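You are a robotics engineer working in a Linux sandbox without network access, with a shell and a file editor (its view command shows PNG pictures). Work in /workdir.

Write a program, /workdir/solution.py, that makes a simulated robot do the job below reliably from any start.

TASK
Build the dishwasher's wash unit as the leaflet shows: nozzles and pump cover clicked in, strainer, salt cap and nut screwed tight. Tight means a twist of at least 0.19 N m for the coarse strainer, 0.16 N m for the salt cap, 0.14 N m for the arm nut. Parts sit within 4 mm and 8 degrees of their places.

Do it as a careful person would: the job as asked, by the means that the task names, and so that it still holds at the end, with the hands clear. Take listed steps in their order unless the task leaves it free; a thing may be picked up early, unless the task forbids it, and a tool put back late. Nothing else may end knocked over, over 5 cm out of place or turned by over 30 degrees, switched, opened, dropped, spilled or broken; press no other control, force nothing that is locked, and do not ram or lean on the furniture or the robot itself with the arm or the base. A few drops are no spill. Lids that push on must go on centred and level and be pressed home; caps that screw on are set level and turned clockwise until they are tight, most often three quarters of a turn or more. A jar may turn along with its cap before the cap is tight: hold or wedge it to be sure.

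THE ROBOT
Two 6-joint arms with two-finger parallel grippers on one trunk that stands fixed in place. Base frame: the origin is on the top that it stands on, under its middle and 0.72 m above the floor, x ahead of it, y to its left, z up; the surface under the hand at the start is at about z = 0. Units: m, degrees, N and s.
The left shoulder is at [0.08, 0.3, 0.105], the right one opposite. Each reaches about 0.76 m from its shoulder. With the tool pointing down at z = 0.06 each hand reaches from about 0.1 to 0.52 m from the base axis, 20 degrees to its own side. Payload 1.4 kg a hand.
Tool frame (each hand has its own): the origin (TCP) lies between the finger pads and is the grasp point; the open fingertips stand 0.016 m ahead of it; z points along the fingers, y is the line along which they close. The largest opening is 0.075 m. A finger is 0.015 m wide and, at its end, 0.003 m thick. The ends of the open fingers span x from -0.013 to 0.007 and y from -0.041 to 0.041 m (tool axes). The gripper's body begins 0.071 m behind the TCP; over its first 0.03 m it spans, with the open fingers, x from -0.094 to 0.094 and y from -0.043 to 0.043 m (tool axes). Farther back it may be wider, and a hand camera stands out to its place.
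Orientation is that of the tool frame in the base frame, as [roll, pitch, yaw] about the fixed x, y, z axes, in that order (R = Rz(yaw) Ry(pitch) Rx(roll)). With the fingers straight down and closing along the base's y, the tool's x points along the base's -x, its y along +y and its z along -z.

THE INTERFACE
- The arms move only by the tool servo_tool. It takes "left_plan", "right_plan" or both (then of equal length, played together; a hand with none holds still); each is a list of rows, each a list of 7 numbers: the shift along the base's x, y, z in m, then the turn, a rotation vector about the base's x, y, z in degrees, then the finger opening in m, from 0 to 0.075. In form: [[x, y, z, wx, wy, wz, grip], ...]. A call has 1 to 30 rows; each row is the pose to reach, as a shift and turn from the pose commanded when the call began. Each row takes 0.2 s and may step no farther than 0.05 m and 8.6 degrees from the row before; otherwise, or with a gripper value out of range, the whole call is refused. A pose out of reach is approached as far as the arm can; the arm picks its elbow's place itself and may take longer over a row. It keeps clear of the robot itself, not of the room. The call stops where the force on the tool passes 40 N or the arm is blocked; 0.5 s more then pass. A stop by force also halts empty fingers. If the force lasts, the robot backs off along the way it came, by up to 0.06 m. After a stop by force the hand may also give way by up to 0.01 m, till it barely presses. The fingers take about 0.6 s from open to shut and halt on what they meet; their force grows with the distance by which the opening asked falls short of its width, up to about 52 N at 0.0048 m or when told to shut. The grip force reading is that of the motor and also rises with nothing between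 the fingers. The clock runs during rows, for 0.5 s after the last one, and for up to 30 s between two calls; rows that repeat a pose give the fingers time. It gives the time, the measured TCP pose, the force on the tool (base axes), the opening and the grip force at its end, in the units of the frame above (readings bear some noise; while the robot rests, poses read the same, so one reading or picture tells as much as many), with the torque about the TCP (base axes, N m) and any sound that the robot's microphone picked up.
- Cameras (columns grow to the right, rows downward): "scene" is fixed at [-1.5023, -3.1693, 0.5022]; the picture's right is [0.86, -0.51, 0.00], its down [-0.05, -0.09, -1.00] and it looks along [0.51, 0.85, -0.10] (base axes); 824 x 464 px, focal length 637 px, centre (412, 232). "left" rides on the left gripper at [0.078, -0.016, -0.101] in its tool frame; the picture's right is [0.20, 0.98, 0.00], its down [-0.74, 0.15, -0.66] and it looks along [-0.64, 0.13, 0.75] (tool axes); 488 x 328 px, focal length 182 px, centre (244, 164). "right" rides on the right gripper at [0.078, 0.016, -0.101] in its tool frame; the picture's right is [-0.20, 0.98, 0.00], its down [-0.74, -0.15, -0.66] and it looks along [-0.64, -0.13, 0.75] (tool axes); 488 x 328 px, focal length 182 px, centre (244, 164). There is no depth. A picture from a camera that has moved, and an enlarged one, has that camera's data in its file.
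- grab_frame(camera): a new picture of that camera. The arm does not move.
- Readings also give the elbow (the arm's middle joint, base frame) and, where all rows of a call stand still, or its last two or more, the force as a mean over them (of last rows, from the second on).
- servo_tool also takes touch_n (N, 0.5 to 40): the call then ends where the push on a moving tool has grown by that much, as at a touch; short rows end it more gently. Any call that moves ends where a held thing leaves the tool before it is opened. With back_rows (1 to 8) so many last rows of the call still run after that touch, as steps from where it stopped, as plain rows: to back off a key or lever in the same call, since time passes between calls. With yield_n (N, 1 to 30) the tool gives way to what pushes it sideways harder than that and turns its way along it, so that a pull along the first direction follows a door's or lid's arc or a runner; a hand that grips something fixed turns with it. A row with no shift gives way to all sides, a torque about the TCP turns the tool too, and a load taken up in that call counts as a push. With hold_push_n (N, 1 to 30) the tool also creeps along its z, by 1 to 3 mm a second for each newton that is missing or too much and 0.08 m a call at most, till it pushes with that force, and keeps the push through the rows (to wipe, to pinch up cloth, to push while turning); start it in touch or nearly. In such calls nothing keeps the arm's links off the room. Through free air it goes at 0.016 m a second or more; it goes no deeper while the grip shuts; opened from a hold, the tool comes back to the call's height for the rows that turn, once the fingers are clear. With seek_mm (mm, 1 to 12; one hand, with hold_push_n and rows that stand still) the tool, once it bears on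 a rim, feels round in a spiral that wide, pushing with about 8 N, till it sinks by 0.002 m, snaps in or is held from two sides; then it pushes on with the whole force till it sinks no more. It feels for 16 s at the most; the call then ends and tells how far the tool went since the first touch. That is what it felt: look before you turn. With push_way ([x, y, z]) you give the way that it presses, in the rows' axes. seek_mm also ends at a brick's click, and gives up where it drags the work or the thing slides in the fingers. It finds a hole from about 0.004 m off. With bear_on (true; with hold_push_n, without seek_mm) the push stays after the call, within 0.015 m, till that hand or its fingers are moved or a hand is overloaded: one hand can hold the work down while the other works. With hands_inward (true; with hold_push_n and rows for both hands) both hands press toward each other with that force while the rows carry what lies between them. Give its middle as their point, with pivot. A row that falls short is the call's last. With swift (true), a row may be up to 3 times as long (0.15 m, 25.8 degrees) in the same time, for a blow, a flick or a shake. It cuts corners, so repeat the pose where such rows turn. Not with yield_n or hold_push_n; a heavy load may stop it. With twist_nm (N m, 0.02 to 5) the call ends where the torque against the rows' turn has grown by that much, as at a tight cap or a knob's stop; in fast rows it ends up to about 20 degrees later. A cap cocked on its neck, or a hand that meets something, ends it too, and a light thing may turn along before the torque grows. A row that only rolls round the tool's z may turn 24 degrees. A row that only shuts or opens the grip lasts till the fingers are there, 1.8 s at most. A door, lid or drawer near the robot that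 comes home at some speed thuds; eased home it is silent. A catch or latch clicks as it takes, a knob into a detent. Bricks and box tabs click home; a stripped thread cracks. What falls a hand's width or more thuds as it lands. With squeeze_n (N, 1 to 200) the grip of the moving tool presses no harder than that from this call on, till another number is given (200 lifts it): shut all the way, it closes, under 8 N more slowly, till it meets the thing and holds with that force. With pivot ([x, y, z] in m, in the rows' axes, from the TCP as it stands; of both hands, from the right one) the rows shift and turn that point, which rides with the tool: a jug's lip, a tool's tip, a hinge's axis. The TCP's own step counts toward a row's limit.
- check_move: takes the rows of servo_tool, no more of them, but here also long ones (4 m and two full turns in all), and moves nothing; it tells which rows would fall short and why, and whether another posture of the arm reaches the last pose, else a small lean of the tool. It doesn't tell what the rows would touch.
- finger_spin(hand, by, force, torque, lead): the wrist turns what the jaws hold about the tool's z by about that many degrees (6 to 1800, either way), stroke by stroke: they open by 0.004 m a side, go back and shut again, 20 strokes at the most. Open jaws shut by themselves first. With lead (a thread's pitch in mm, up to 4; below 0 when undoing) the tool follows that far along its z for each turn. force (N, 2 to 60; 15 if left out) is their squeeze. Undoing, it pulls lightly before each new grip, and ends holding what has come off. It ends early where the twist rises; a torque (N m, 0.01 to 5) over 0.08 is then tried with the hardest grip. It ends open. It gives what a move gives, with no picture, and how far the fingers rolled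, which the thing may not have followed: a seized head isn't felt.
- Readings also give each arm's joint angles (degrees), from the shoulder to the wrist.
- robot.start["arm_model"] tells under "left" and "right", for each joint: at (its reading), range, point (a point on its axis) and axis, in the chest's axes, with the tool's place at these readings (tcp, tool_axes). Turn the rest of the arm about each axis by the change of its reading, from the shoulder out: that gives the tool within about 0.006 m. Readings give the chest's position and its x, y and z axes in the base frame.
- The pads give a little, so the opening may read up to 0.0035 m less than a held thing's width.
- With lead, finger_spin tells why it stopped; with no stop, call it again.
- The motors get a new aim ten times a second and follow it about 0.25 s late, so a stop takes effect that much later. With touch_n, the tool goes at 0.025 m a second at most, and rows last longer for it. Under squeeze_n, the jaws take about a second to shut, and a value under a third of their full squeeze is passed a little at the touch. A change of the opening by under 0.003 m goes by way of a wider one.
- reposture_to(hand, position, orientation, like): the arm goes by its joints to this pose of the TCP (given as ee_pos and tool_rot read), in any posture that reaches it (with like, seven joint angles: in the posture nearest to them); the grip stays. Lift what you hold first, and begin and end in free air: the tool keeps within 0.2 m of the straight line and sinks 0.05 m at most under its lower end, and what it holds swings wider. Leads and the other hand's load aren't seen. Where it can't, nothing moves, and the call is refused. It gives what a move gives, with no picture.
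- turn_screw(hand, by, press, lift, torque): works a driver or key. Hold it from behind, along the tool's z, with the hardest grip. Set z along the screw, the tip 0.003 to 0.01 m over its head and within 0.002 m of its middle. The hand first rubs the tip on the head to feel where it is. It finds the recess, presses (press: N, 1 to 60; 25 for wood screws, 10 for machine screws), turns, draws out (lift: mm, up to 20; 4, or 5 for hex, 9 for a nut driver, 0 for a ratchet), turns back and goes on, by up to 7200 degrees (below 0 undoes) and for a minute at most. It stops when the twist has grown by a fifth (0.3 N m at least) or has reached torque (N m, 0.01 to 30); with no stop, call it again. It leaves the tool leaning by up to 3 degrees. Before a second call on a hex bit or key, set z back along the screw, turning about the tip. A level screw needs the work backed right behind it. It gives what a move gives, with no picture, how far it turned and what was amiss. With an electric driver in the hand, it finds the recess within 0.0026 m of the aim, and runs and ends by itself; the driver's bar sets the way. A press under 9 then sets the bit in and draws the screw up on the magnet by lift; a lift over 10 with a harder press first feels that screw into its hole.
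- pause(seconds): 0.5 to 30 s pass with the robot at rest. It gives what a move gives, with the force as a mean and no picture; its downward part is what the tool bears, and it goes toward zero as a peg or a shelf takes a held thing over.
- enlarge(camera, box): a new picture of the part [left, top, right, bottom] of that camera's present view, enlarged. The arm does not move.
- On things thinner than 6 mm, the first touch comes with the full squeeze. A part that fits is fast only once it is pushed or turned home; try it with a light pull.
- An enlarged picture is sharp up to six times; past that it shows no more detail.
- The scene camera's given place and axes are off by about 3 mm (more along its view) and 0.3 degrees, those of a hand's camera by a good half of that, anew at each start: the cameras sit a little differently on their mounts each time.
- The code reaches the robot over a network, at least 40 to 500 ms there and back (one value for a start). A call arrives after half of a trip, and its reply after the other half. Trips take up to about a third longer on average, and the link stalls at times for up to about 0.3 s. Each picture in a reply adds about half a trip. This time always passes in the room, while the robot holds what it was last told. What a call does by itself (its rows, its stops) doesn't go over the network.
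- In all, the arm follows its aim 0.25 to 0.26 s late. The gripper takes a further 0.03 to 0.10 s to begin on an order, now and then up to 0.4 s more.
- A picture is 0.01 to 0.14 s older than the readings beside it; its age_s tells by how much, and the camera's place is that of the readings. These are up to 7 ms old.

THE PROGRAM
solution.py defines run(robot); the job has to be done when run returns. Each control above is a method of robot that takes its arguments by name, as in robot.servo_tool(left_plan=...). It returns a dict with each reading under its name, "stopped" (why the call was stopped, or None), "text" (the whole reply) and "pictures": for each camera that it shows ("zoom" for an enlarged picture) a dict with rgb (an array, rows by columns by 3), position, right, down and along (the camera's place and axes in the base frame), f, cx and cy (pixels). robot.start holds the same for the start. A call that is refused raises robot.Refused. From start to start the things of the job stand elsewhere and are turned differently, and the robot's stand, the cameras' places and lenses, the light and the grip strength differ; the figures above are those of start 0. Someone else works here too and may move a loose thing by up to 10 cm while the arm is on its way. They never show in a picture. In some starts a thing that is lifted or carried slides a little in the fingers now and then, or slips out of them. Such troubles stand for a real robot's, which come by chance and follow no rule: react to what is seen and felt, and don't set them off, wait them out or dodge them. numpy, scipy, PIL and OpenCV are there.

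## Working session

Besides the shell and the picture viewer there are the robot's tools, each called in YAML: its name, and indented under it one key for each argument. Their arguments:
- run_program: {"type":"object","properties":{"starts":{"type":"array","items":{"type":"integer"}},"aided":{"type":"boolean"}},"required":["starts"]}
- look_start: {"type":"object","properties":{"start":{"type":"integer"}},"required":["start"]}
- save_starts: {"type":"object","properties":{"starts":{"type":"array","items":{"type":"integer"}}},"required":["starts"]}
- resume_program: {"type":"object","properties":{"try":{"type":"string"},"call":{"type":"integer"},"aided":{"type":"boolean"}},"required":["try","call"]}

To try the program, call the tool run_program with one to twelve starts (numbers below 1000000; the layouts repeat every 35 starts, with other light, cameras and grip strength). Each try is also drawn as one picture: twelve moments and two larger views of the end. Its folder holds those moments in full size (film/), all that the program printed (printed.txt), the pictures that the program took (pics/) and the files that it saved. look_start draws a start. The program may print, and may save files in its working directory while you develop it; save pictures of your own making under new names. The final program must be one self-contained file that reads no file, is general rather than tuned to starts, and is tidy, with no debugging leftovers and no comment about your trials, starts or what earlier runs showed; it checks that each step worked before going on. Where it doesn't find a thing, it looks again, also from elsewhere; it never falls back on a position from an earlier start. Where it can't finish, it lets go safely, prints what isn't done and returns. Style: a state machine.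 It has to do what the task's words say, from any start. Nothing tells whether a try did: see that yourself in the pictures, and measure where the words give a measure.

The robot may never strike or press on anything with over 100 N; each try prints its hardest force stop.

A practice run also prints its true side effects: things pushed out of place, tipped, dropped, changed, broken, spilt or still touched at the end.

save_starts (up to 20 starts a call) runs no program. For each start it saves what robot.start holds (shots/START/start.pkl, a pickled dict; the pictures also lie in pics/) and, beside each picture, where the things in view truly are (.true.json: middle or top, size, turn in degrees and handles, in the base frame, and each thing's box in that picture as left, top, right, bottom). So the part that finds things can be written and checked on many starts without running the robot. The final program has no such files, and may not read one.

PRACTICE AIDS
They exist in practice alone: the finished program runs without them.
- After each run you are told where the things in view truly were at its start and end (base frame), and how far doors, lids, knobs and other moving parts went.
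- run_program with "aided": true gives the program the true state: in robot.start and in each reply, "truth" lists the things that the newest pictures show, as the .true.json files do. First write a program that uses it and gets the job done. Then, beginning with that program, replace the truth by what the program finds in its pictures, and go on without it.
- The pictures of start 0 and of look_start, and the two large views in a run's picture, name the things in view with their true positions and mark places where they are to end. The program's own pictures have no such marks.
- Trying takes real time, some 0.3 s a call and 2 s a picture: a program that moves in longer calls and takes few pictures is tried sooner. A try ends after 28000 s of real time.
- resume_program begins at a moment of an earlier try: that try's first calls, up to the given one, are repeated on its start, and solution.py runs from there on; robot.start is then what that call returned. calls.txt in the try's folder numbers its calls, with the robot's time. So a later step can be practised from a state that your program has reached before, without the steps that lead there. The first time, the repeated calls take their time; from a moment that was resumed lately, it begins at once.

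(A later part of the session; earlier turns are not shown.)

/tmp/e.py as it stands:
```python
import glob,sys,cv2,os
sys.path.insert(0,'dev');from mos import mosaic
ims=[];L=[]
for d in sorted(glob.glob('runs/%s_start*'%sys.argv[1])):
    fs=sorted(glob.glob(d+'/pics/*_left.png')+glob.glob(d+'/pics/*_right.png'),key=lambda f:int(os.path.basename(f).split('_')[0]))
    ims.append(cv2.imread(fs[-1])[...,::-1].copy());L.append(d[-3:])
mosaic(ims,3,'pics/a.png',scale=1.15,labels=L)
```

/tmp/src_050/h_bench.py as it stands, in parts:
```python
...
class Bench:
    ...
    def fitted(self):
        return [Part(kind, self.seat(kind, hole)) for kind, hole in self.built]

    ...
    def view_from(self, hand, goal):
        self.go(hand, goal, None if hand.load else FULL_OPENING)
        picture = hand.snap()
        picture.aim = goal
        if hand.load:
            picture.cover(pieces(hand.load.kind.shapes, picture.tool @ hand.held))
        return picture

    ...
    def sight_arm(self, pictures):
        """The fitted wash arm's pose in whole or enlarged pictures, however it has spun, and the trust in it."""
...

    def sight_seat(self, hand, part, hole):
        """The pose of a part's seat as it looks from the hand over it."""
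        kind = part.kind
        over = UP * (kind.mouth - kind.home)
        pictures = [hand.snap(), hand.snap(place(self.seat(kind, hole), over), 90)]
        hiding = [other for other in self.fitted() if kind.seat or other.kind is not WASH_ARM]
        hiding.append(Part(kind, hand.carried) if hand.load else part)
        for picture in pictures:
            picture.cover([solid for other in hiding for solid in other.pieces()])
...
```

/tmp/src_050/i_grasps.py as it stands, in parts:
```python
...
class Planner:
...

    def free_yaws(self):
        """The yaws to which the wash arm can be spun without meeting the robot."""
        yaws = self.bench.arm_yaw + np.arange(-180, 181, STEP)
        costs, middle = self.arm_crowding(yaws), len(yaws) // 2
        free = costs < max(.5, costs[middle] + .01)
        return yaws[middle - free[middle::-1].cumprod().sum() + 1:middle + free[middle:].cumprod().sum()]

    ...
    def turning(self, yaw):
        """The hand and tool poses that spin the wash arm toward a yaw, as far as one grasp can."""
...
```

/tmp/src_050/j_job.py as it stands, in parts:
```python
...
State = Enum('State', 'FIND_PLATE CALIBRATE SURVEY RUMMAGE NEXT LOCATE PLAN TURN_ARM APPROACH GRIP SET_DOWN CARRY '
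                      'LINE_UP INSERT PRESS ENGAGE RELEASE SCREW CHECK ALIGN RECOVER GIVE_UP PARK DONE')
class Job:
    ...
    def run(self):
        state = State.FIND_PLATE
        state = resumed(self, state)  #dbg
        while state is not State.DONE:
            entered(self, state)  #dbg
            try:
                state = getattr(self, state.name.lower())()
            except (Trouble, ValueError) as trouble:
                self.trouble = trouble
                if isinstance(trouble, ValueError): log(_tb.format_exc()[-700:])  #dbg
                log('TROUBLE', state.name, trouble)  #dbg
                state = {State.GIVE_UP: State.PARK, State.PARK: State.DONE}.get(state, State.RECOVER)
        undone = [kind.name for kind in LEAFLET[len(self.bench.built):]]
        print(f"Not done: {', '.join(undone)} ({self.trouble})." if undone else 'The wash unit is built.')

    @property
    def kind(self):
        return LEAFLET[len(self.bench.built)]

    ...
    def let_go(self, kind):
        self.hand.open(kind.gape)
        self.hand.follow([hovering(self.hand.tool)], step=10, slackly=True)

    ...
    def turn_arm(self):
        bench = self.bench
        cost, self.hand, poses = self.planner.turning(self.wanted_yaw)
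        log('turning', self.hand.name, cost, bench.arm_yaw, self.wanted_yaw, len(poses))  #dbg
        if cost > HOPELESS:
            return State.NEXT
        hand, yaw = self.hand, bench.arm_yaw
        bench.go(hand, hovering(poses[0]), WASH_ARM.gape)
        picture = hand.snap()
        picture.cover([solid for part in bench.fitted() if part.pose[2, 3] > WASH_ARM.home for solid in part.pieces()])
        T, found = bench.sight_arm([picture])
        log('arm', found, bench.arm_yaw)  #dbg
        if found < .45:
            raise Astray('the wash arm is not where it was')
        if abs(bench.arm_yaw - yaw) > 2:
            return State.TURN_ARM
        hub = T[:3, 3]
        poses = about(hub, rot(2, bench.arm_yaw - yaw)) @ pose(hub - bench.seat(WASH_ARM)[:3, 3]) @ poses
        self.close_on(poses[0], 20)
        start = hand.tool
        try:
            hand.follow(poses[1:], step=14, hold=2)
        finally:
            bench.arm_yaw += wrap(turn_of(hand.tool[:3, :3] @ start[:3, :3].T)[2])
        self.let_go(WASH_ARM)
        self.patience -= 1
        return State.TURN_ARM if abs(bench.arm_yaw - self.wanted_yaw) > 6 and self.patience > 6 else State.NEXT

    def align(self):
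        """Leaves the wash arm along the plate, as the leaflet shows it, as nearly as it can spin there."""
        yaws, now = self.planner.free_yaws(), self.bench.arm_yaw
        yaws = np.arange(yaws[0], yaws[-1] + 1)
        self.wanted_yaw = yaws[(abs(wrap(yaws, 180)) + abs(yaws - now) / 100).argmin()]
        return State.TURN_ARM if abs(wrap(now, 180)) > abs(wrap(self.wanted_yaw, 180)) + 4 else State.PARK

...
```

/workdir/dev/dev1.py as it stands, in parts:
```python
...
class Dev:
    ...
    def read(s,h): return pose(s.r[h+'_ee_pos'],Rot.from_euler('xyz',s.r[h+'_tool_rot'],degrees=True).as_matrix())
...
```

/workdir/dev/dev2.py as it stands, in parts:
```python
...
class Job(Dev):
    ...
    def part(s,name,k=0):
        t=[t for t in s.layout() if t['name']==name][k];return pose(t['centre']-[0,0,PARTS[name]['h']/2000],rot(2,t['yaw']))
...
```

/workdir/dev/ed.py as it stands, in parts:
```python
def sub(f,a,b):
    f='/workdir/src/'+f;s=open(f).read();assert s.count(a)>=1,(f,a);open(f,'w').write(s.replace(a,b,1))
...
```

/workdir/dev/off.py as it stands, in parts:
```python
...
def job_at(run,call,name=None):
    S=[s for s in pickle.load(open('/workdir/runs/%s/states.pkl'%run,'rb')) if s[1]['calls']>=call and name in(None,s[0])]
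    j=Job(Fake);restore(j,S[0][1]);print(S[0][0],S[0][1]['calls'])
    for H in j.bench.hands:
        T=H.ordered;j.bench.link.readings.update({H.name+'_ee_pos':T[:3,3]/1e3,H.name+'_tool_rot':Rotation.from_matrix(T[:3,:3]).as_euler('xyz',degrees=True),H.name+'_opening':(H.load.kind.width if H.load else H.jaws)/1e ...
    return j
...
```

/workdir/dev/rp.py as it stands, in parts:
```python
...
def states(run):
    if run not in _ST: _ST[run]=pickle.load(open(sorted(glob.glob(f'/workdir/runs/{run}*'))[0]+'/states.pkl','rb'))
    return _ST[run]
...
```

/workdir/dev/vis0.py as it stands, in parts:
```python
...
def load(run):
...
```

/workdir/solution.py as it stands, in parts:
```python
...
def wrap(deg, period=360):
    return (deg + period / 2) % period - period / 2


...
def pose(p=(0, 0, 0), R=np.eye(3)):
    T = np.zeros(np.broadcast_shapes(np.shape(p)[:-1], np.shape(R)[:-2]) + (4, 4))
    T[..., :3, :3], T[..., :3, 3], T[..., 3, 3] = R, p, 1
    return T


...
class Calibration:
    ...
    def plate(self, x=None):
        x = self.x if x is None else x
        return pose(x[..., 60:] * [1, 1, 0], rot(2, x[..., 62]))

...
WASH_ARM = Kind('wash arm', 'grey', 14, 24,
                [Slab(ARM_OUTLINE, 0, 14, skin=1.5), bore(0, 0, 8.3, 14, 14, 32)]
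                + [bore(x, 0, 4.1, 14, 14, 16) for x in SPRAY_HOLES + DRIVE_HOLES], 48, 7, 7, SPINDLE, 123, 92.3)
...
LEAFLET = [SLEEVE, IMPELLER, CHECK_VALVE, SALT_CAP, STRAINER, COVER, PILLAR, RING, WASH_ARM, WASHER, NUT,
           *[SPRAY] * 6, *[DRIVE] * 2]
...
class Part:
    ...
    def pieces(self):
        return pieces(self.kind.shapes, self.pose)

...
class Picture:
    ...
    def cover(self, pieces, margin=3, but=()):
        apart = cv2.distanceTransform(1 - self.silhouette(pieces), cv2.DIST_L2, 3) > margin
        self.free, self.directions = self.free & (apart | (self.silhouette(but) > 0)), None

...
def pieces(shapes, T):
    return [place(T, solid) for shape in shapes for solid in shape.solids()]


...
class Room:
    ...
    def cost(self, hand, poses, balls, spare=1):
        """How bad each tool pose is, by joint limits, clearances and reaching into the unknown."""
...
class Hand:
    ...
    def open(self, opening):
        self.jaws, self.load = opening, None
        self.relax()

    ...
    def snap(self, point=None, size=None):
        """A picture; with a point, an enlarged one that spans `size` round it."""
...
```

View /workdir/pics/a.png

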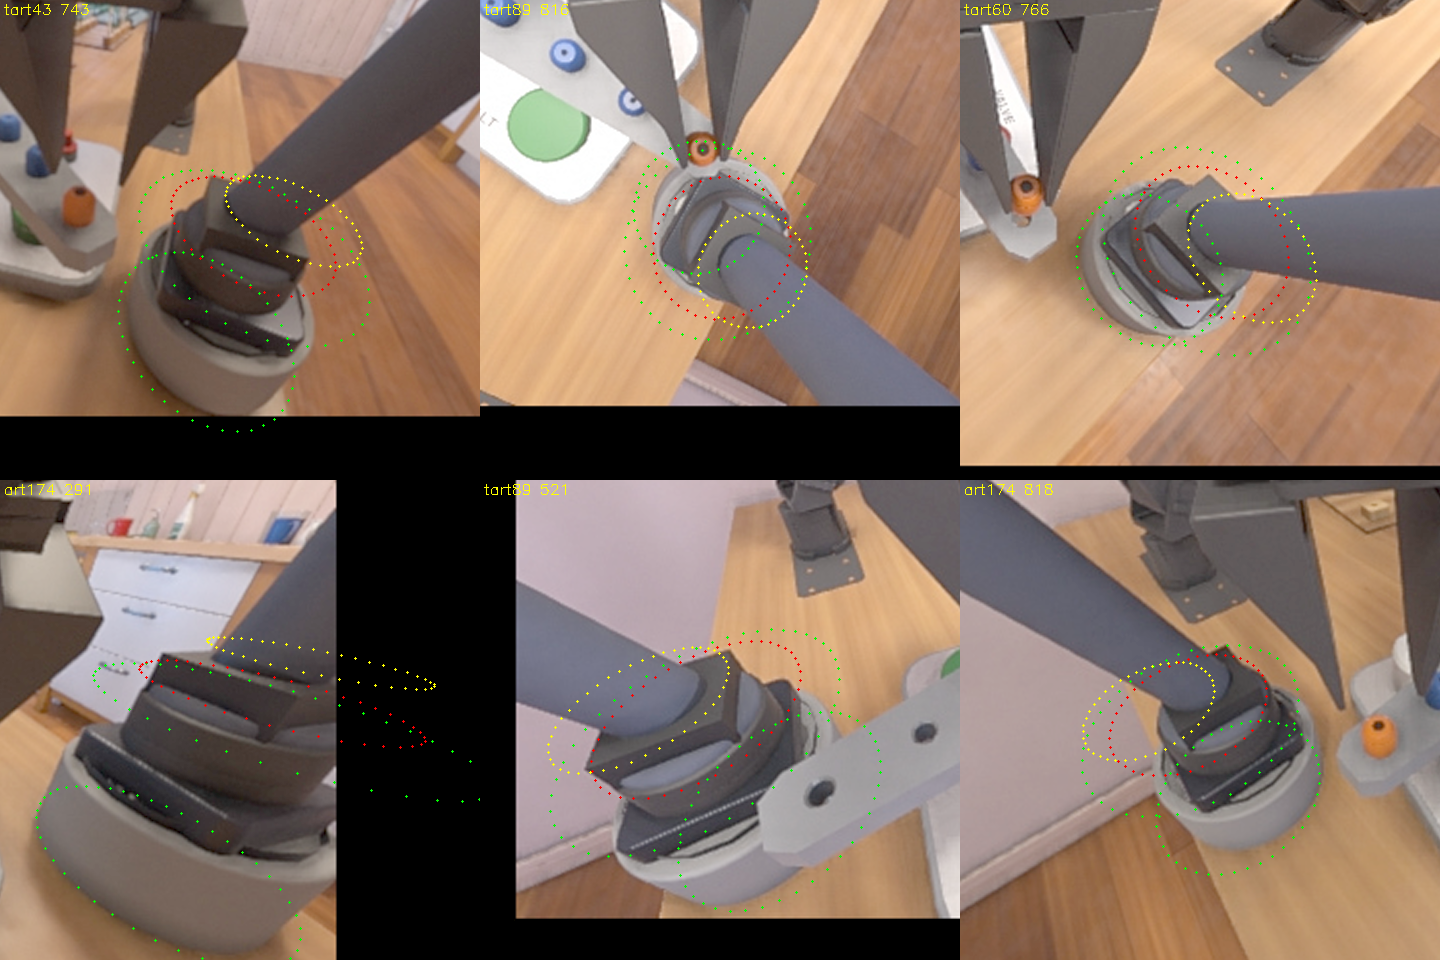

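```bash
cd /workdir && export OMP_NUM_THREADS=1; cat runs/04[4689]_start*/log.txt | grep -E "^[0-9|]+ arm [0-9.]+ [-0-9.]+$" | awk '{print int($3*10)/10}' | sort | uniq -c | tr '\n' ';'; echo
python - <<'E'
exec(open('/workdir/dev/ed.py').read())
sub('i_grasps.py','''    def free_yaws(self):
        """The yaws to which the wash arm can be spun without meeting the robot."""
''','''    def free_yaws(self, limit=.5):
        """The yaws to which the wash arm can be spun without crowding the robot past a limit of cost."""
''')
sub('i_grasps.py','max(.5, costs[middle] + .01)','max(limit, costs[middle] + .01)')
sub('j_job.py','self.planner.free_yaws(), self.bench.arm_yaw','self.planner.free_yaws(limit=1), self.bench.arm_yaw')
sub('j_job.py','''        picture = hand.snap()
        picture.cover([solid for part in bench.fitted() if part.pose[2, 3] > WASH_ARM.home for solid in part.pieces()])
        T, found = bench.sight_arm([picture])
''','''        T, found = bench.look_at_arm(hand)
''')
sub('j_job.py','''        self.let_go(WASH_ARM)
        self.patience -= 1
''','''        self.let_go(WASH_ARM)
        bench.look_at_arm(hand)
        self.patience -= 1
''')
sub('h_bench.py','''    def sight_seat(self, hand, part, hole):''','''    def look_at_arm(self, hand):
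        """Sights the fitted wash arm from where a hand is, past the parts that stand on it."""
        picture = hand.snap()
        picture.cover([solid for part in self.fitted() if part.pose[2, 3] > WASH_ARM.home for solid in part.pieces()])
        return self.sight_arm([picture])

    def sight_seat(self, hand, part, hole):''')
sub('j_job.py','''        undone = [kind.name for kind in LEAFLET[len(self.bench.built):]]
        print(f"Not done: {', '.join(undone)} ({self.trouble})." if undone else 'The wash unit is built.')
''','''        print(self.outcome())

    def outcome(self):
        undone, askew = [kind.name for kind in LEAFLET[len(self.bench.built):]], abs(wrap(self.bench.arm_yaw, 180))
        if undone:
            return f"Not done: {', '.join(undone)} ({self.trouble})."
        if askew > 8:
            return f'All parts are fitted, but the wash arm stands {askew:.0f} degrees off the line of the plate.'
        return 'The wash unit is built.'
''')
E
cat > /tmp/t.py <<'E'
exec(open('dev/off.py').read())
for run,plate,yaw in(('046_start89',(216,-45,168),18),('046_start89',(216,-45,168),-25),('046_start89',None,None),('044_start43',None,None),('049_start174',None,None)):
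    S=[s for s in pickle.load(open('runs/%s/states.pkl'%run,'rb')) if s[0]=='ALIGN']
    if not S: print(run,'none');continue
    j=job_at(run,S[0][1]['calls'],'ALIGN')
    if plate: j.bench.calibration.x[60:]=plate;j.bench.arm_yaw=yaw
    st=j.align();print(st,j.bench.calibration.x[60:],j.bench.arm_yaw,j.wanted_yaw,j.outcome())
    if st is State.TURN_ARM:
        c,h,poses=j.planner.turning(j.wanted_yaw);print('  ',c,h.name,len(poses),poses[0][:3,3],poses[-1][:3,3])
E
python /tmp/t.py; dev/final.sh; diff solution.py /tmp/final_050.py | grep -c '^[<>]'
```

```text
      2 0.7;     16 0.8;     39 0.9;
ALIGN 854
State.TURN_ARM [216. -45. 168.] 18 0.0 All parts are fitted, but the wash arm stands 18 degrees off the line of the plate.
   0.38363973122004935 right 4 [280.91 -38.18 110.63] [279.84 -58.57 110.63]
ALIGN 854
State.TURN_ARM [216. -45. 168.] -25 0.0 All parts are fitted, but the wash arm stands 25 degrees off the line of the plate.
   0.40465183439341584 right 5 [268.78 -84.77 110.75] [280.64 -58.74 110.75]
ALIGN 854
State.TURN_ARM [207.96 -55.29 172.09] -175.00074572743733 -180.00074572743733 The wash unit is built.
   0.3689325480821411 right 2 [273.14 -58.6  110.63] [272.6  -64.27 110.63]
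ALIGN 838
State.TURN_ARM [ 214.83  -44.63 -171.53] 145.41966900286565 180.41966900286565 All parts are fitted, but the wash arm stands 35 degrees off the line of the plate.
   0.5170362249018838 right 6 [ 340.96 -106.44  110.44] [353.6  -22.92 110.44]
ALIGN 820
State.TURN_ARM [215.95 -93.64 -12.34] 11.244841789608323 0.24484178960832992 All parts are fitted, but the wash arm stands 11 degrees off the line of the plate.
   0.4131042729111863 right 3 [281.2  -94.89 110.63] [ 279.77 -107.32  110.63]
2510 solution.py
30
```

```bash
cd /workdir && rm -rf /tmp/src_051; cp -r src /tmp/src_051; cp solution.py /tmp/final_051.py; python - <<'E'
import dis,builtins,types
src=open('solution.py').read();g={};code=compile(src,'s','exec');exec(code,g)
def walk(c):
    for i in dis.get_instructions(c):
        if i.opname=='LOAD_GLOBAL' and i.argval not in g and not hasattr(builtins,i.argval): print('undefined',i.argval,c.co_name)
    for k in c.co_consts:
        if isinstance(k,types.CodeType): walk(k)
walk(code);print('ok')
E
diff /tmp/final_050.py solution.py
```

```text
ok
1691a1692,1697
>     def look_at_arm(self, hand):
>         """Sights the fitted wash arm from where a hand is, past the parts that stand on it."""
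>         picture = hand.snap()
>         picture.cover([solid for part in self.fitted() if part.pose[2, 3] > WASH_ARM.home for solid in part.pieces()])
>         return self.sight_arm([picture])
> 
1937,1938c1943,1944
<     def free_yaws(self):
<         """The yaws to which the wash arm can be spun without meeting the robot."""
---
>     def free_yaws(self, limit=.5):
>         """The yaws to which the wash arm can be spun without crowding the robot past a limit of cost."""
1941c1947
<         free = costs < max(.5, costs[middle] + .01)
---
>         free = costs < max(limit, costs[middle] + .01)
2029,2030c2035,2043
<         undone = [kind.name for kind in LEAFLET[len(self.bench.built):]]
<         print(f"Not done: {', '.join(undone)} ({self.trouble})." if undone else 'The wash unit is built.')
---
>         print(self.outcome())
> 
>     def outcome(self):
>         undone, askew = [kind.name for kind in LEAFLET[len(self.bench.built):]], abs(wrap(self.bench.arm_yaw, 180))
>         if undone:
>             return f"Not done: {', '.join(undone)} ({self.trouble})."
>         if askew > 8:
>             return f'All parts are fitted, but the wash arm stands {askew:.0f} degrees off the line of the plate.'
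>         return 'The wash unit is built.'
2434,2436c2447
<         picture = hand.snap()
<         picture.cover([solid for part in bench.fitted() if part.pose[2, 3] > WASH_ARM.home for solid in part.pieces()])
<         T, found = bench.sight_arm([picture])
---
>         T, found = bench.look_at_arm(hand)
2449a2461
>         bench.look_at_arm(hand)
2455c2467
<         yaws, now = self.planner.free_yaws(), self.bench.arm_yaw
---
>         yaws, now = self.planner.free_yaws(limit=1), self.bench.arm_yaw
```

run_program:
  starts: [247,249,252,253,254,257,259,261,264,268,277,279]

```text
start 247: the program ran to its end; ended at 1170 s after 900 calls; force stops 0; side effects: none; picture: runs/051_start247/film.png
truly, at the start (base frame, m): sump plate middle [0.235, 0.007, 0.062], turned -156.0 degrees; mesh sleeve middle [0.461, 0.459, 0.02], turned -70.0 degrees; arm pillar middle [0.333, 0.333, 0.039], turned 95.0 degrees; bearing ring middle [0.467, -0.317, 0.02], turned -88.0 degrees; wash arm middle [0.495, -0.02, 0.019], turned -87.0 degrees; thrust washer middle [0.47, -0.407, 0.018], turned -88.0 degrees; pump cover middle [0.497, 0.271, 0.025], turned 76.0 degrees; coarse strainer middle [0.426, 0.37, 0.038], turned -13.0 degrees; salt cap middle [0.312, 0.494, 0.011], turned -32.0 degrees; arm nut middle [0.584, -0.372, 0.016], turned -180.0 degrees; spray nozzle middle [0.409, -0.466, 0.011], turned 63.0 degrees; drive nozzle middle [0.309, -0.278, 0.011], turned -68.0 degrees; spray nozzle middle [0.292, -0.468, 0.011], turned -91.0 degrees; drive nozzle middle [0.484, -0.259, 0.011], turned -131.0 degrees; sump board middle [0.38, 0.285, 0.012], turned -90.0 degrees; nozzle board middle [0.448, -0.363, 0.01], turned -88.0 degrees
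truly, at the end (base frame, m): sump plate middle [0.233, 0.008, 0.062], turned -157.0 degrees; check valve middle [0.183, -0.065, 0.039], turned 60.0 degrees; mesh sleeve middle [0.293, 0.077, 0.042], turned 171.0 degrees; arm pillar middle [0.233, 0.008, 0.053], turned 31.0 degrees; bearing ring middle [0.233, 0.008, 0.088], turned 76.0 degrees; wash arm middle [0.233, 0.008, 0.099], turned -158.0 degrees; thrust washer middle [0.233, 0.008, 0.108], turned -163.0 degrees; pump cover middle [0.321, -0.007, 0.039], turned 17.0 degrees; coarse strainer middle [0.293, 0.077, 0.054], turned 96.0 degrees; salt cap middle [0.142, 0.013, 0.033], turned -86.0 degrees; arm nut middle [0.233, 0.008, 0.121], turned -32.0 degrees; spray nozzle middle [0.348, 0.055, 0.109], turned 103.0 degrees; spray nozzle middle [0.313, 0.041, 0.11], turned -27.0 degrees; spray nozzle middle [0.278, 0.026, 0.11], turned -167.0 degrees; drive nozzle middle [0.383, 0.07, 0.109], turned -94.0 degrees; tall hoop middle [0.3, -0.59, 0.064], turned -90.0 degrees
The wash unit is built.

start 249: the program ran to its end; ended at 1355 s after 982 calls; force stops 0; side effects: none; picture: runs/051_start249/film.png
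truly, at the start (base frame, m): sump plate middle [0.339, 0.062, 0.062], turned -90.0 degrees; mesh sleeve middle [0.413, 0.402, 0.028], turned -2.0 degrees; arm pillar middle [0.389, 0.235, 0.031], turned -104.0 degrees; bearing ring middle [0.4, -0.19, 0.02], turned -90.0 degrees; wash arm middle [0.495, 0.07, 0.019], turned -90.0 degrees; thrust washer middle [0.4, -0.28, 0.018], turned -90.0 degrees; pump cover middle [0.357, 0.554, 0.017], turned 155.0 degrees; coarse strainer middle [0.479, 0.506, 0.034], turned -73.0 degrees; salt cap middle [0.463, 0.326, 0.019], turned 8.0 degrees; arm nut middle [0.193, 0.102, 0.011], turned -135.0 degrees; spray nozzle middle [0.446, -0.116, 0.011], turned -16.0 degrees; spray nozzle middle [0.545, -0.061, 0.011], turned -101.0 degrees; spray nozzle middle [0.517, -0.254, 0.011], turned 129.0 degrees; spray nozzle middle [0.565, -0.247, 0.011], turned -40.0 degrees; nozzle board middle [0.38, -0.235, 0.01], turned -90.0 degrees; sump board middle [0.38, 0.385, 0.012], turned -90.0 degrees
truly, at the end (base frame, m): sump plate middle [0.337, 0.061, 0.062], turned -92.0 degrees; check valve middle [0.383, -0.015, 0.039], turned 170.0 degrees; mesh sleeve middle [0.3, 0.144, 0.042], turned -133.0 degrees; arm pillar middle [0.337, 0.061, 0.053], turned -128.0 degrees; wash arm middle [0.337, 0.061, 0.099], turned -92.0 degrees; thrust washer middle [0.337, 0.061, 0.108], turned 104.0 degrees; pump cover middle [0.388, 0.134, 0.039], turned 131.0 degrees; coarse strainer middle [0.3, 0.144, 0.054], turned -5.0 degrees; salt cap middle [0.295, -0.02, 0.033], turned -98.0 degrees; arm nut middle [0.337, 0.061, 0.121], turned -8.0 degrees; spray nozzle middle [0.335, 0.013, 0.109], turned 3.0 degrees; spray nozzle middle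 [0.339, 0.109, 0.109], turned -33.0 degrees; spray nozzle middle [0.342, 0.185, 0.109], turned -130.0 degrees; drive nozzle middle [0.344, 0.223, 0.11], turned -68.0 degrees; spray nozzle middle [0.332, -0.063, 0.109], turned -10.0 degrees; spray nozzle middle [0.334, -0.025, 0.109], turned 156.0 degrees
The wash unit is built.

start 252: the program ran to its end; ended at 1068 s after 844 calls; force stops 0; side effects: none; picture: runs/051_start252/film.png
truly, at the start (base frame, m): sump plate middle [0.268, 0.069, 0.062], turned -25.0 degrees; check valve middle [0.443, 0.283, 0.023], turned -16.0 degrees; pump impeller middle [0.525, 0.276, 0.014], turned 166.0 degrees; mesh sleeve middle [0.373, 0.383, 0.028], turned 12.0 degrees; arm pillar middle [0.564, 0.412, 0.031], turned 92.0 degrees; bearing ring middle [0.43, -0.253, 0.02], turned -89.0 degrees; wash arm middle [0.499, -0.004, 0.019], turned -90.0 degrees; thrust washer middle [0.432, -0.343, 0.018], turned -89.0 degrees; pump cover middle [0.293, 0.372, 0.025], turned -81.0 degrees; coarse strainer middle [0.387, 0.522, 0.03], turned -111.0 degrees; salt cap middle [0.514, 0.349, 0.017], turned 174.0 degrees; arm nut middle [0.263, -0.458, 0.011], turned -50.0 degrees; spray nozzle middle [0.462, -0.302, 0.019], turned -93.0 degrees; spray nozzle middle [0.54, -0.314, 0.011], turned 123.0 degrees; spray nozzle middle [0.516, -0.354, 0.019], turned -52.0 degrees; drive nozzle middle [0.427, -0.383, 0.019], turned 97.0 degrees
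truly, at the end (base frame, m): sump plate middle [0.271, 0.071, 0.062], turned -28.0 degrees; check valve middle [0.359, 0.079, 0.039], turned -55.0 degrees; mesh sleeve middle [0.18, 0.074, 0.042], turned -92.0 degrees; arm pillar middle [0.271, 0.071, 0.053], turned 23.0 degrees; wash arm middle [0.271, 0.071, 0.099], turned -27.0 degrees; thrust washer middle [0.271, 0.071, 0.108], turned -19.0 degrees; pump cover middle [0.227, 0.148, 0.039], turned -74.0 degrees; coarse strainer middle [0.18, 0.074, 0.054], turned -92.0 degrees; salt cap middle [0.325, -0.003, 0.033], turned -153.0 degrees; arm nut middle [0.271, 0.071, 0.121], turned 74.0 degrees; spray nozzle middle [0.381, 0.014, 0.109], turned 167.0 degrees; spray nozzle middle [0.347, 0.031, 0.109], turned 137.0 degrees; drive nozzle middle [0.415, -0.004, 0.11], turned -85.0 degrees; spray nozzle middle [0.228, 0.093, 0.109], turned 87.0 degrees; spray nozzle middle [0.313, 0.049, 0.11], turned 124.0 degrees; spray nozzle middle [0.194, 0.111, 0.11], turned 21.0 degrees
The wash unit is built.

start 253: the program ran to its end; ended at 955 s after 763 calls; force stops 0; side effects: none; picture: runs/051_start253/film.png
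truly, at the start (base frame, m): sump plate middle [0.215, -0.044, 0.062], turned -169.0 degrees; check valve middle [0.224, 0.147, 0.015], turned -81.0 degrees; pump impeller middle [0.43, 0.065, 0.014], turned 21.0 degrees; mesh sleeve middle [0.578, 0.348, 0.02], turned -16.0 degrees; arm pillar middle [0.316, 0.12, 0.031], turned -140.0 degrees; bearing ring middle [0.405, -0.285, 0.02], turned -88.0 degrees; wash arm middle [0.51, -0.017, 0.019], turned -88.0 degrees; thrust washer middle [0.408, -0.375, 0.018], turned -88.0 degrees; pump cover middle [0.375, 0.207, 0.025], turned -43.0 degrees; coarse strainer middle [0.191, 0.338, 0.03], turned 6.0 degrees; salt cap middle [0.374, 0.413, 0.015], turned -130.0 degrees; arm nut middle [0.148, -0.484, 0.011], turned 71.0 degrees; spray nozzle middle [0.554, -0.27, 0.011], turned 33.0 degrees; spray nozzle middle [0.43, -0.443, 0.011], turned 96.0 degrees; spray nozzle middle [0.197, -0.299, 0.011], turned 78.0 degrees; drive nozzle middle [0.441, -0.242, 0.019], turned -38.0 degrees
truly, at the end (base frame, m): sump plate middle [0.215, -0.044, 0.062], turned -171.0 degrees; check valve middle [0.148, -0.104, 0.039], turned -122.0 degrees; mesh sleeve middle [0.289, 0.008, 0.042], turned -61.0 degrees; arm pillar middle [0.214, -0.044, 0.053], turned -175.0 degrees; bearing ring middle [0.214, -0.044, 0.088], turned -104.0 degrees; wash arm middle [0.215, -0.044, 0.099], turned -171.0 degrees; thrust washer middle [0.215, -0.044, 0.108], turned -15.0 degrees; pump cover middle [0.296, -0.079, 0.039], turned -83.0 degrees; coarse strainer middle [0.289, 0.008, 0.054], turned 107.0 degrees; salt cap middle [0.127, -0.018, 0.033], turned 57.0 degrees; arm nut middle [0.215, -0.044, 0.121], turned -31.0 degrees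; spray nozzle middle [0.167, -0.051, 0.109], turned -158.0 degrees; spray nozzle middle [0.262, -0.037, 0.109], turned -65.0 degrees; spray nozzle middle [0.337, -0.025, 0.109], turned 167.0 degrees; drive nozzle middle [0.375, -0.02, 0.109], turned -9.0 degrees; spray nozzle middle [0.3, -0.031, 0.109], turned -18.0 degrees
The wash unit is built.

start 254: the program ran to its end; ended at 1078 s after 822 calls; force stops 0; side effects: none; picture: runs/051_start254/film.png
truly, at the start (base frame, m): sump plate middle [0.299, 0.052, 0.062], turned -4.0 degrees; pump impeller middle [0.448, 0.338, 0.022], turned -122.0 degrees; mesh sleeve middle [0.525, 0.19, 0.024], turned -88.0 degrees; bearing ring middle [0.4, -0.29, 0.02], turned -90.0 degrees; wash arm middle [0.495, -0.03, 0.019], turned -90.0 degrees; thrust washer middle [0.4, -0.38, 0.018], turned -90.0 degrees; pump cover middle [0.354, 0.493, 0.017], turned 170.0 degrees; coarse strainer middle [0.57, 0.431, 0.03], turned -118.0 degrees; salt cap middle [0.239, 0.215, 0.015], turned -98.0 degrees; arm nut middle [0.431, -0.514, 0.011], turned 126.0 degrees; spray nozzle middle [0.459, -0.443, 0.011], turned -58.0 degrees; drive nozzle middle [0.439, -0.248, 0.019], turned 142.0 degrees; spray nozzle middle [0.428, -0.34, 0.019], turned -49.0 degrees; drive nozzle middle [0.295, -0.492, 0.011], turned -108.0 degrees; sump board middle [0.38, 0.285, 0.012], turned -90.0 degrees; nozzle board middle [0.38, -0.334, 0.01], turned -90.0 degrees
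truly, at the end (base frame, m): sump plate middle [0.302, 0.055, 0.062], turned -6.0 degrees; mesh sleeve middle [0.216, 0.024, 0.042], turned -148.0 degrees; arm pillar middle [0.302, 0.055, 0.053], turned -120.0 degrees; wash arm middle [0.302, 0.055, 0.099], turned 172.0 degrees; thrust washer middle [0.301, 0.055, 0.108], turned -175.0 degrees; pump cover middle [0.233, 0.111, 0.039], turned 57.0 degrees; coarse strainer middle [0.216, 0.024, 0.054], turned -37.0 degrees; salt cap middle [0.379, 0.006, 0.033], turned -168.0 degrees; arm nut middle [0.302, 0.055, 0.121], turned -33.0 degrees; spray nozzle middle [0.424, 0.038, 0.109], turned -93.0 degrees; drive nozzle middle [0.462, 0.033, 0.109], turned -140.0 degrees; tall hoop middle [0.3, -0.59, 0.064], turned -90.0 degrees; sump board middle [0.38, 0.285, 0.012], turned -90.0 degrees; nozzle board middle [0.38, -0.334, 0.01], turned -90.0 degrees; low hoop middle [0.3, -0.624, 0.048], turned -90.0 degrees; low hoop middle [0.3, -0.658, 0.048], turned -90.0 degrees
The wash unit is built.

start 257: the program ran to its end; ended at 1142 s after 899 calls; force stops 0; side effects: none; picture: runs/051_start257/film.png
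truly, at the start (base frame, m): sump plate middle [0.255, -0.147, 0.062], turned -89.0 degrees; check valve middle [0.432, 0.154, 0.023], turned 1.0 degrees; pump impeller middle [0.092, 0.151, 0.014], turned -78.0 degrees; mesh sleeve middle [0.255, 0.221, 0.028], turned 86.0 degrees; arm pillar middle [0.321, 0.253, 0.039], turned 9.0 degrees; bearing ring middle [0.266, -0.381, 0.02], turned -90.0 degrees; wash arm middle [0.395, -0.13, 0.019], turned -90.0 degrees; thrust washer middle [0.266, -0.471, 0.018], turned -90.0 degrees; pump cover middle [0.31, 0.058, 0.022], turned -89.0 degrees; coarse strainer middle [0.108, 0.079, 0.03], turned -5.0 degrees; salt cap middle [0.041, -0.124, 0.011], turned -58.0 degrees; arm nut middle [0.275, -0.582, 0.011], turned 53.0 degrees; spray nozzle middle [0.429, -0.52, 0.008], turned -95.0 degrees; spray nozzle middle [0.123, -0.145, 0.011], turned 61.0 degrees; spray nozzle middle [0.449, -0.359, 0.011], turned 92.0 degrees; drive nozzle middle [0.12, -0.098, 0.011], turned 90.0 degrees
truly, at the end (base frame, m): sump plate middle [0.258, -0.149, 0.062], turned -93.0 degrees; check valve middle [0.301, -0.227, 0.039], turned -60.0 degrees; mesh sleeve middle [0.222, -0.066, 0.042], turned 17.0 degrees; arm pillar middle [0.258, -0.149, 0.053], turned 18.0 degrees; bearing ring middle [0.258, -0.149, 0.088], turned 13.0 degrees; wash arm middle [0.258, -0.149, 0.099], turned -97.0 degrees; thrust washer middle [0.258, -0.149, 0.108], turned 78.0 degrees; pump cover middle [0.309, -0.077, 0.039], turned -74.0 degrees; coarse strainer middle [0.222, -0.065, 0.054], turned 113.0 degrees; salt cap middle [0.213, -0.229, 0.033], turned -88.0 degrees; arm nut middle [0.258, -0.149, 0.121], turned -98.0 degrees; spray nozzle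 middle [0.242, -0.272, 0.109], turned 53.0 degrees; spray nozzle middle [0.247, -0.235, 0.11], turned -43.0 degrees; spray nozzle middle [0.273, -0.026, 0.11], turned 25.0 degrees; drive nozzle middle [0.237, -0.31, 0.109], turned -11.0 degrees; spray nozzle middle [0.264, -0.102, 0.11], turned -93.0 degrees
The wash unit is built.

start 259: the program ran to its end; ended at 1099 s after 807 calls; force stops 0; side effects: none; picture: runs/051_start259/film.png
truly, at the start (base frame, m): sump plate middle [0.319, 0.19, 0.062], turned 87.0 degrees; mesh sleeve middle [0.268, 0.502, 0.028], turned 79.0 degrees; arm pillar middle [0.543, 0.432, 0.031], turned 2.0 degrees; bearing ring middle [0.39, -0.082, 0.02], turned -90.0 degrees; wash arm middle [0.471, 0.183, 0.019], turned -89.0 degrees; thrust washer middle [0.391, -0.172, 0.018], turned -90.0 degrees; pump cover middle [0.394, 0.666, 0.017], turned 69.0 degrees; coarse strainer middle [0.559, 0.508, 0.03], turned -160.0 degrees; salt cap middle [0.153, 0.479, 0.011], turned 126.0 degrees; spray nozzle middle [0.39, -0.256, 0.011], turned -163.0 degrees; spray nozzle middle [0.527, -0.125, 0.011], turned -172.0 degrees; spray nozzle middle [0.477, -0.192, 0.019], turned -25.0 degrees; spray nozzle middle [0.459, -0.068, 0.019], turned 178.0 degrees; spray nozzle middle [0.318, -0.259, 0.011], turned -112.0 degrees; drive nozzle middle [0.544, 0.018, 0.011], turned -46.0 degrees; tall hoop middle [0.3, -0.39, 0.064], turned -90.0 degrees
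truly, at the end (base frame, m): sump plate middle [0.322, 0.193, 0.062], turned 82.0 degrees; check valve middle [0.284, 0.274, 0.039], turned -126.0 degrees; mesh sleeve middle [0.351, 0.107, 0.042], turned -8.0 degrees; arm pillar middle [0.323, 0.193, 0.053], turned -15.0 degrees; wash arm middle [0.322, 0.193, 0.099], turned 83.0 degrees; pump cover middle [0.265, 0.125, 0.039], turned 16.0 degrees; salt cap middle [0.372, 0.269, 0.033], turned -175.0 degrees; arm nut middle [0.322, 0.193, 0.121], turned -33.0 degrees; spray nozzle middle [0.333, 0.279, 0.109], turned -137.0 degrees; spray nozzle middle [0.338, 0.316, 0.109], turned 112.0 degrees; drive nozzle middle [0.343, 0.353, 0.109], turned 18.0 degrees; tall hoop middle [0.3, -0.39, 0.064], turned -90.0 degrees; tall hoop middle [0.3, -0.492, 0.064], turned -90.0 degrees; low hoop middle [0.3, -0.424, 0.048], turned -90.0 degrees; low hoop middle [0.3, -0.458, 0.048], turned -90.0 degrees; tall hoop middle [0.3, -0.526, 0.064], turned -90.0 degrees
The wash unit is built.

start 261: the program ran to its end; ended at 1375 s after 1057 calls; force stops 0; side effects: none; picture: runs/051_start261/film.png
truly, at the start (base frame, m): sump plate middle [0.292, -0.023, 0.062], turned 124.0 degrees; check valve middle [0.399, 0.293, 0.023], turned -13.0 degrees; mesh sleeve middle [0.221, 0.382, 0.02], turned 106.0 degrees; arm pillar middle [0.347, 0.438, 0.031], turned -118.0 degrees; bearing ring middle [0.4, -0.29, 0.02], turned -90.0 degrees; wash arm middle [0.509, -0.028, 0.019], turned -93.0 degrees; thrust washer middle [0.4, -0.38, 0.018], turned -90.0 degrees; pump cover middle [0.24, 0.299, 0.022], turned 13.0 degrees; coarse strainer middle [0.503, 0.384, 0.038], turned 57.0 degrees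; salt cap middle [0.577, 0.276, 0.011], turned -116.0 degrees; arm nut middle [0.501, -0.265, 0.019], turned -41.0 degrees; spray nozzle middle [0.306, -0.493, 0.011], turned -28.0 degrees; spray nozzle middle [0.451, -0.395, 0.019], turned 33.0 degrees; spray nozzle middle [0.442, -0.208, 0.011], turned 94.0 degrees; spray nozzle middle [0.529, -0.384, 0.011], turned 170.0 degrees; sump board middle [0.38, 0.285, 0.012], turned -90.0 degrees
truly, at the end (base frame, m): sump plate middle [0.289, -0.023, 0.062], turned 121.0 degrees; check valve middle [0.21, 0.017, 0.039], turned -73.0 degrees; mesh sleeve middle [0.366, -0.072, 0.042], turned -32.0 degrees; arm pillar middle [0.289, -0.023, 0.053], turned -180.0 degrees; wash arm middle [0.289, -0.023, 0.099], turned -59.0 degrees; thrust washer middle [0.289, -0.023, 0.108], turned -58.0 degrees; pump cover middle [0.287, -0.112, 0.039], turned -115.0 degrees; coarse strainer middle [0.366, -0.072, 0.054], turned 159.0 degrees; salt cap middle [0.281, 0.068, 0.033], turned -108.0 degrees; arm nut middle [0.289, -0.023, 0.121], turned 108.0 degrees; spray nozzle middle [0.264, 0.018, 0.109], turned 94.0 degrees; spray nozzle middle [0.225, 0.084, 0.109], turned -134.0 degrees; spray nozzle middle [0.354, -0.129, 0.11], turned 81.0 degrees; drive nozzle middle [0.205, 0.116, 0.109], turned -4.0 degrees; spray nozzle middle [0.334, -0.096, 0.109], turned 117.0 degrees; spray nozzle middle [0.245, 0.051, 0.109], turned 77.0 degrees
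The wash unit is built.

start 264: the program ran to its end; ended at 1122 s after 880 calls; force stops 0; side effects: none; picture: runs/051_start264/film.png
truly, at the start (base frame, m): sump plate middle [0.218, -0.055, 0.062], turned 174.0 degrees; check valve middle [0.436, -0.043, 0.015], turned -121.0 degrees; pump impeller middle [0.428, 0.038, 0.014], turned -114.0 degrees; mesh sleeve middle [0.173, 0.227, 0.02], turned 99.0 degrees; arm pillar middle [0.096, 0.103, 0.031], turned 86.0 degrees; bearing ring middle [0.4, -0.39, 0.02], turned -90.0 degrees; wash arm middle [0.509, -0.118, 0.019], turned -95.0 degrees; thrust washer middle [0.4, -0.48, 0.018], turned -90.0 degrees; pump cover middle [0.57, 0.17, 0.017], turned 148.0 degrees; coarse strainer middle [0.572, 0.333, 0.03], turned -137.0 degrees; salt cap middle [0.44, 0.381, 0.011], turned -78.0 degrees; arm nut middle [0.362, -0.195, 0.011], turned -178.0 degrees; spray nozzle middle [0.423, -0.565, 0.011], turned 177.0 degrees; spray nozzle middle [0.316, -0.239, 0.011], turned 31.0 degrees; drive nozzle middle [0.473, -0.309, 0.011], turned -164.0 degrees; spray nozzle middle [0.456, -0.458, 0.019], turned 133.0 degrees
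truly, at the end (base frame, m): sump plate middle [0.216, -0.049, 0.062], turned 170.0 degrees; mesh sleeve middle [0.304, -0.024, 0.042], turned 133.0 degrees; bearing ring middle [0.216, -0.049, 0.088], turned 12.0 degrees; wash arm middle [0.216, -0.049, 0.099], turned 172.0 degrees; thrust washer middle [0.216, -0.049, 0.108], turned -19.0 degrees; pump cover middle [0.282, -0.109, 0.039], turned 80.0 degrees; coarse strainer middle [0.304, -0.024, 0.054], turned -45.0 degrees; salt cap middle [0.142, 0.004, 0.033], turned -162.0 degrees; arm nut middle [0.216, -0.049, 0.121], turned -75.0 degrees; spray nozzle middle [0.093, -0.032, 0.109], turned 69.0 degrees; spray nozzle middle [0.169, -0.043, 0.109], turned -29.0 degrees; drive nozzle middle [0.056, -0.027, 0.11], turned -166.0 degrees; spray nozzle middle [0.131, -0.037, 0.109], turned -154.0 degrees; drive nozzle middle [0.377, -0.072, 0.109], turned -7.0 degrees; nozzle board middle [0.38, -0.435, 0.01], turned -90.0 degrees; sump board middle [0.38, 0.185, 0.012], turned -90.0 degrees
The wash unit is built.

start 268: the program ran to its end; ended at 1188 s after 902 calls; force stops 0; side effects: none; picture: runs/051_start268/film.png
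truly, at the start (base frame, m): sump plate middle [0.31, 0.186, 0.062], turned -90.0 degrees; check valve middle [0.264, 0.619, 0.023], turned -41.0 degrees; pump impeller middle [0.449, 0.725, 0.014], turned 165.0 degrees; mesh sleeve middle [0.502, 0.617, 0.02], turned -173.0 degrees; bearing ring middle [0.398, -0.04, 0.02], turned -94.0 degrees; wash arm middle [0.451, 0.216, 0.019], turned -90.0 degrees; thrust washer middle [0.392, -0.13, 0.018], turned -94.0 degrees; pump cover middle [0.083, 0.493, 0.017], turned 124.0 degrees; coarse strainer middle [0.214, 0.724, 0.03], turned -144.0 degrees; salt cap middle [0.432, 0.452, 0.019], turned -126.0 degrees; arm nut middle [0.469, -0.145, 0.019], turned 123.0 degrees; spray nozzle middle [0.285, 0.026, 0.011], turned -65.0 degrees; spray nozzle middle [0.143, 0.011, 0.011], turned -60.0 degrees; spray nozzle middle [0.154, -0.098, 0.011], turned -107.0 degrees; drive nozzle middle [0.396, -0.09, 0.019], turned 131.0 degrees; spray nozzle middle [0.168, 0.095, 0.011], turned 81.0 degrees
truly, at the end (base frame, m): sump plate middle [0.307, 0.185, 0.062], turned -92.0 degrees; check valve middle [0.352, 0.109, 0.039], turned -137.0 degrees; mesh sleeve middle [0.269, 0.268, 0.042], turned 111.0 degrees; arm pillar middle [0.307, 0.186, 0.053], turned -110.0 degrees; wash arm middle [0.307, 0.186, 0.099], turned -93.0 degrees; pump cover middle [0.357, 0.259, 0.039], turned 82.0 degrees; coarse strainer middle [0.269, 0.269, 0.054], turned -90.0 degrees; salt cap middle [0.264, 0.105, 0.033], turned 106.0 degrees; arm nut middle [0.307, 0.185, 0.121], turned -130.0 degrees; spray nozzle middle [0.304, 0.138, 0.109], turned -84.0 degrees; spray nozzle middle [0.309, 0.233, 0.109], turned -5.0 degrees; spray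 nozzle middle [0.302, 0.1, 0.11], turned -69.0 degrees; drive nozzle middle [0.298, 0.024, 0.109], turned 106.0 degrees; spray nozzle middle [0.313, 0.309, 0.109], turned 139.0 degrees; spray nozzle middle [0.311, 0.271, 0.109], turned 30.0 degrees; spray nozzle middle [0.3, 0.061, 0.109], turned 120.0 degrees
The wash unit is built.

start 277: the program ran to its end; ended at 1210 s after 967 calls; force stops 0; side effects: none; picture: runs/051_start277/film.png
truly, at the start (base frame, m): sump plate middle [0.34, -0.08, 0.062], turned -90.0 degrees; check valve middle [0.351, 0.106, 0.015], turned 138.0 degrees; mesh sleeve middle [0.557, 0.257, 0.02], turned -96.0 degrees; arm pillar middle [0.522, 0.101, 0.014], turned 31.0 degrees; bearing ring middle [0.366, -0.341, 0.02], turned -90.0 degrees; wash arm middle [0.495, -0.08, 0.019], turned -90.0 degrees; thrust washer middle [0.366, -0.431, 0.018], turned -90.0 degrees; pump cover middle [0.399, 0.42, 0.017], turned 151.0 degrees; coarse strainer middle [0.108, 0.134, 0.03], turned 67.0 degrees; arm nut middle [0.373, -0.276, 0.015], turned 0.0 degrees; spray nozzle middle [0.431, -0.377, 0.019], turned -128.0 degrees; spray nozzle middle [0.45, -0.216, 0.011], turned -6.0 degrees; spray nozzle middle [0.419, -0.335, 0.019], turned -97.0 degrees; drive nozzle middle [0.403, -0.54, 0.007], turned -167.0 degrees; spray nozzle middle [0.549, -0.375, 0.011], turned -158.0 degrees; sump board middle [0.38, 0.235, 0.012], turned -90.0 degrees
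truly, at the end (base frame, m): sump plate middle [0.335, -0.078, 0.062], turned -94.0 degrees; check valve middle [0.378, -0.156, 0.039], turned 107.0 degrees; mesh sleeve middle [0.301, 0.006, 0.042], turned -180.0 degrees; arm pillar middle [0.335, -0.078, 0.053], turned -13.0 degrees; wash arm middle [0.335, -0.078, 0.099], turned -93.0 degrees; thrust washer middle [0.335, -0.078, 0.108], turned 63.0 degrees; pump cover middle [0.388, -0.007, 0.039], turned 79.0 degrees; coarse strainer middle [0.301, 0.007, 0.054], turned 179.0 degrees; salt cap middle [0.289, -0.157, 0.033], turned -144.0 degrees; arm nut middle [0.335, -0.078, 0.121], turned 44.0 degrees; spray nozzle middle [0.331, -0.164, 0.11], turned -61.0 degrees; spray nozzle middle [0.338, -0.03, 0.109], turned 47.0 degrees; spray nozzle middle [0.329, -0.202, 0.109], turned -49.0 degrees; drive nozzle middle [0.343, 0.084, 0.109], turned 109.0 degrees; spray nozzle middle [0.34, 0.008, 0.109], turned -103.0 degrees; spray nozzle middle [0.342, 0.046, 0.109], turned 10.0 degrees
The wash unit is built.

start 279: the program ran to its end; ended at 1259 s after 864 calls; force stops 0; side effects: none; picture: runs/051_start279/film.png
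truly, at the start (base frame, m): sump plate middle [0.207, -0.087, 0.062], turned -8.0 degrees; pump impeller middle [0.55, 0.265, 0.02], turned -161.0 degrees; mesh sleeve middle [0.167, 0.399, 0.02], turned 79.0 degrees; bearing ring middle [0.4, -0.29, 0.02], turned -90.0 degrees; wash arm middle [0.482, -0.035, 0.019], turned -83.0 degrees; thrust washer middle [0.4, -0.38, 0.018], turned -90.0 degrees; pump cover middle [0.449, 0.387, 0.025], turned 12.0 degrees; coarse strainer middle [0.533, 0.372, 0.038], turned 16.0 degrees; salt cap middle [0.142, 0.121, 0.011], turned 59.0 degrees; arm nut middle [0.58, -0.315, 0.011], turned -151.0 degrees; spray nozzle middle [0.561, -0.276, 0.007], turned 45.0 degrees; spray nozzle middle [0.362, -0.48, 0.011], turned -90.0 degrees; spray nozzle middle [0.389, -0.208, 0.011], turned 155.0 degrees; spray nozzle middle [0.438, -0.437, 0.011], turned -139.0 degrees; spray nozzle middle [0.485, -0.337, 0.019], turned -26.0 degrees; spray nozzle middle [0.293, -0.493, 0.011], turned 152.0 degrees
truly, at the end (base frame, m): sump plate middle [0.208, -0.088, 0.062], turned -10.0 degrees; check valve middle [0.29, -0.054, 0.039], turned -85.0 degrees; mesh sleeve middle [0.12, -0.113, 0.042], turned 14.0 degrees; bearing ring middle [0.208, -0.089, 0.088], turned -115.0 degrees; wash arm middle [0.208, -0.088, 0.099], turned 171.0 degrees; thrust washer middle [0.208, -0.088, 0.108], turned -8.0 degrees; pump cover middle [0.142, -0.028, 0.039], turned -97.0 degrees; coarse strainer middle [0.12, -0.113, 0.054], turned 72.0 degrees; salt cap middle [0.281, -0.142, 0.033], turned 155.0 degrees; spray nozzle middle [0.085, -0.069, 0.109], turned 38.0 degrees; spray nozzle middle [0.255, -0.096, 0.109], turned -87.0 degrees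; spray nozzle middle [0.123, -0.075, 0.109], turned -153.0 degrees; drive nozzle middle [0.368, -0.113, 0.109], turned -100.0 degrees; spray nozzle middle [0.16, -0.081, 0.109], turned -100.0 degrees; spray nozzle middle [0.293, -0.101, 0.109], turned 7.0 degrees; drive nozzle middle [0.048, -0.063, 0.109], turned -55.0 degrees
The wash unit is built.
```

```bash
cd /workdir; export OMP_NUM_THREADS=1; cmp solution.py runs/051_start264/solution.py && cmp solution.py /tmp/final_051.py && echo same; grep -cE "#dbg|pickle|resume" solution.py; python /tmp/e.py 051; for d in runs/051_start*; do echo "$(basename $d): $(grep pause $d/calls.txt | tr '\n' ';')"; done; cut -d' ' -f4- runs/051_start*/calls.txt | sort | uniq -c | sort -rn | head; echo "dev runs, slips and whether a pause came with them:"; grep -h -B3 "TROUBLE.*slipped out" runs/04[34689]_start*/log.txt | grep -E "slipped out|left the tool" | cut -c1-120
```

```text
same
0
051_start247: 
051_start249: 183 262.0 s pause;
051_start252: 
051_start253: 
051_start254: 
051_start257: 
051_start259: 
051_start261: 
051_start264: 
051_start268: 
051_start277: 859 1075.0 s pause;
051_start279: 
   7135 servo_tool
   2083 enlarge
    912 grab_frame
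    555 check_move
      2 pause
dev runs, slips and whether a pause came with them:
352|626  # servo_tool stopped in row 9 (left hand): the held thing left the tool; the commanded pose is now the measured
353|628 TROUBLE CARRY the wash arm slipped out
688|1043  # servo_tool stopped in row 11 (right hand): the held thing left the tool; the commanded pose is now the measu
689|1045 TROUBLE CARRY the spray nozzle slipped out
647|1138  # servo_tool stopped in row 4 (left hand): the held thing left the tool; the commanded pose is now the measure
648|1140 TROUBLE GRIP the spray nozzle slipped out
601|868  # servo_tool stopped in row 4 (right hand): the held thing left the tool; the commanded pose is now the measure
602|870 TROUBLE GRIP the spray nozzle slipped out
300|398  # servo_tool stopped in row 3 (left hand): the held thing left the tool; the commanded pose is now the measured
301|400 TROUBLE GRIP the arm pillar slipped out
685|908  # servo_tool stopped in row 10 (right hand): the held thing left the tool; the commanded pose is now the measur
686|909 TROUBLE CARRY the spray nozzle slipped out
80|131  # servo_tool stopped in row 4 (left hand): the held thing left the tool; the commanded pose is now the measured 
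81|132 TROUBLE GRIP the mesh sleeve slipped out
413|568  # servo_tool stopped in row 7 (right hand): the held thing left the tool; the commanded pose is now the measure
414|570 TROUBLE CARRY the wash arm slipped out
```

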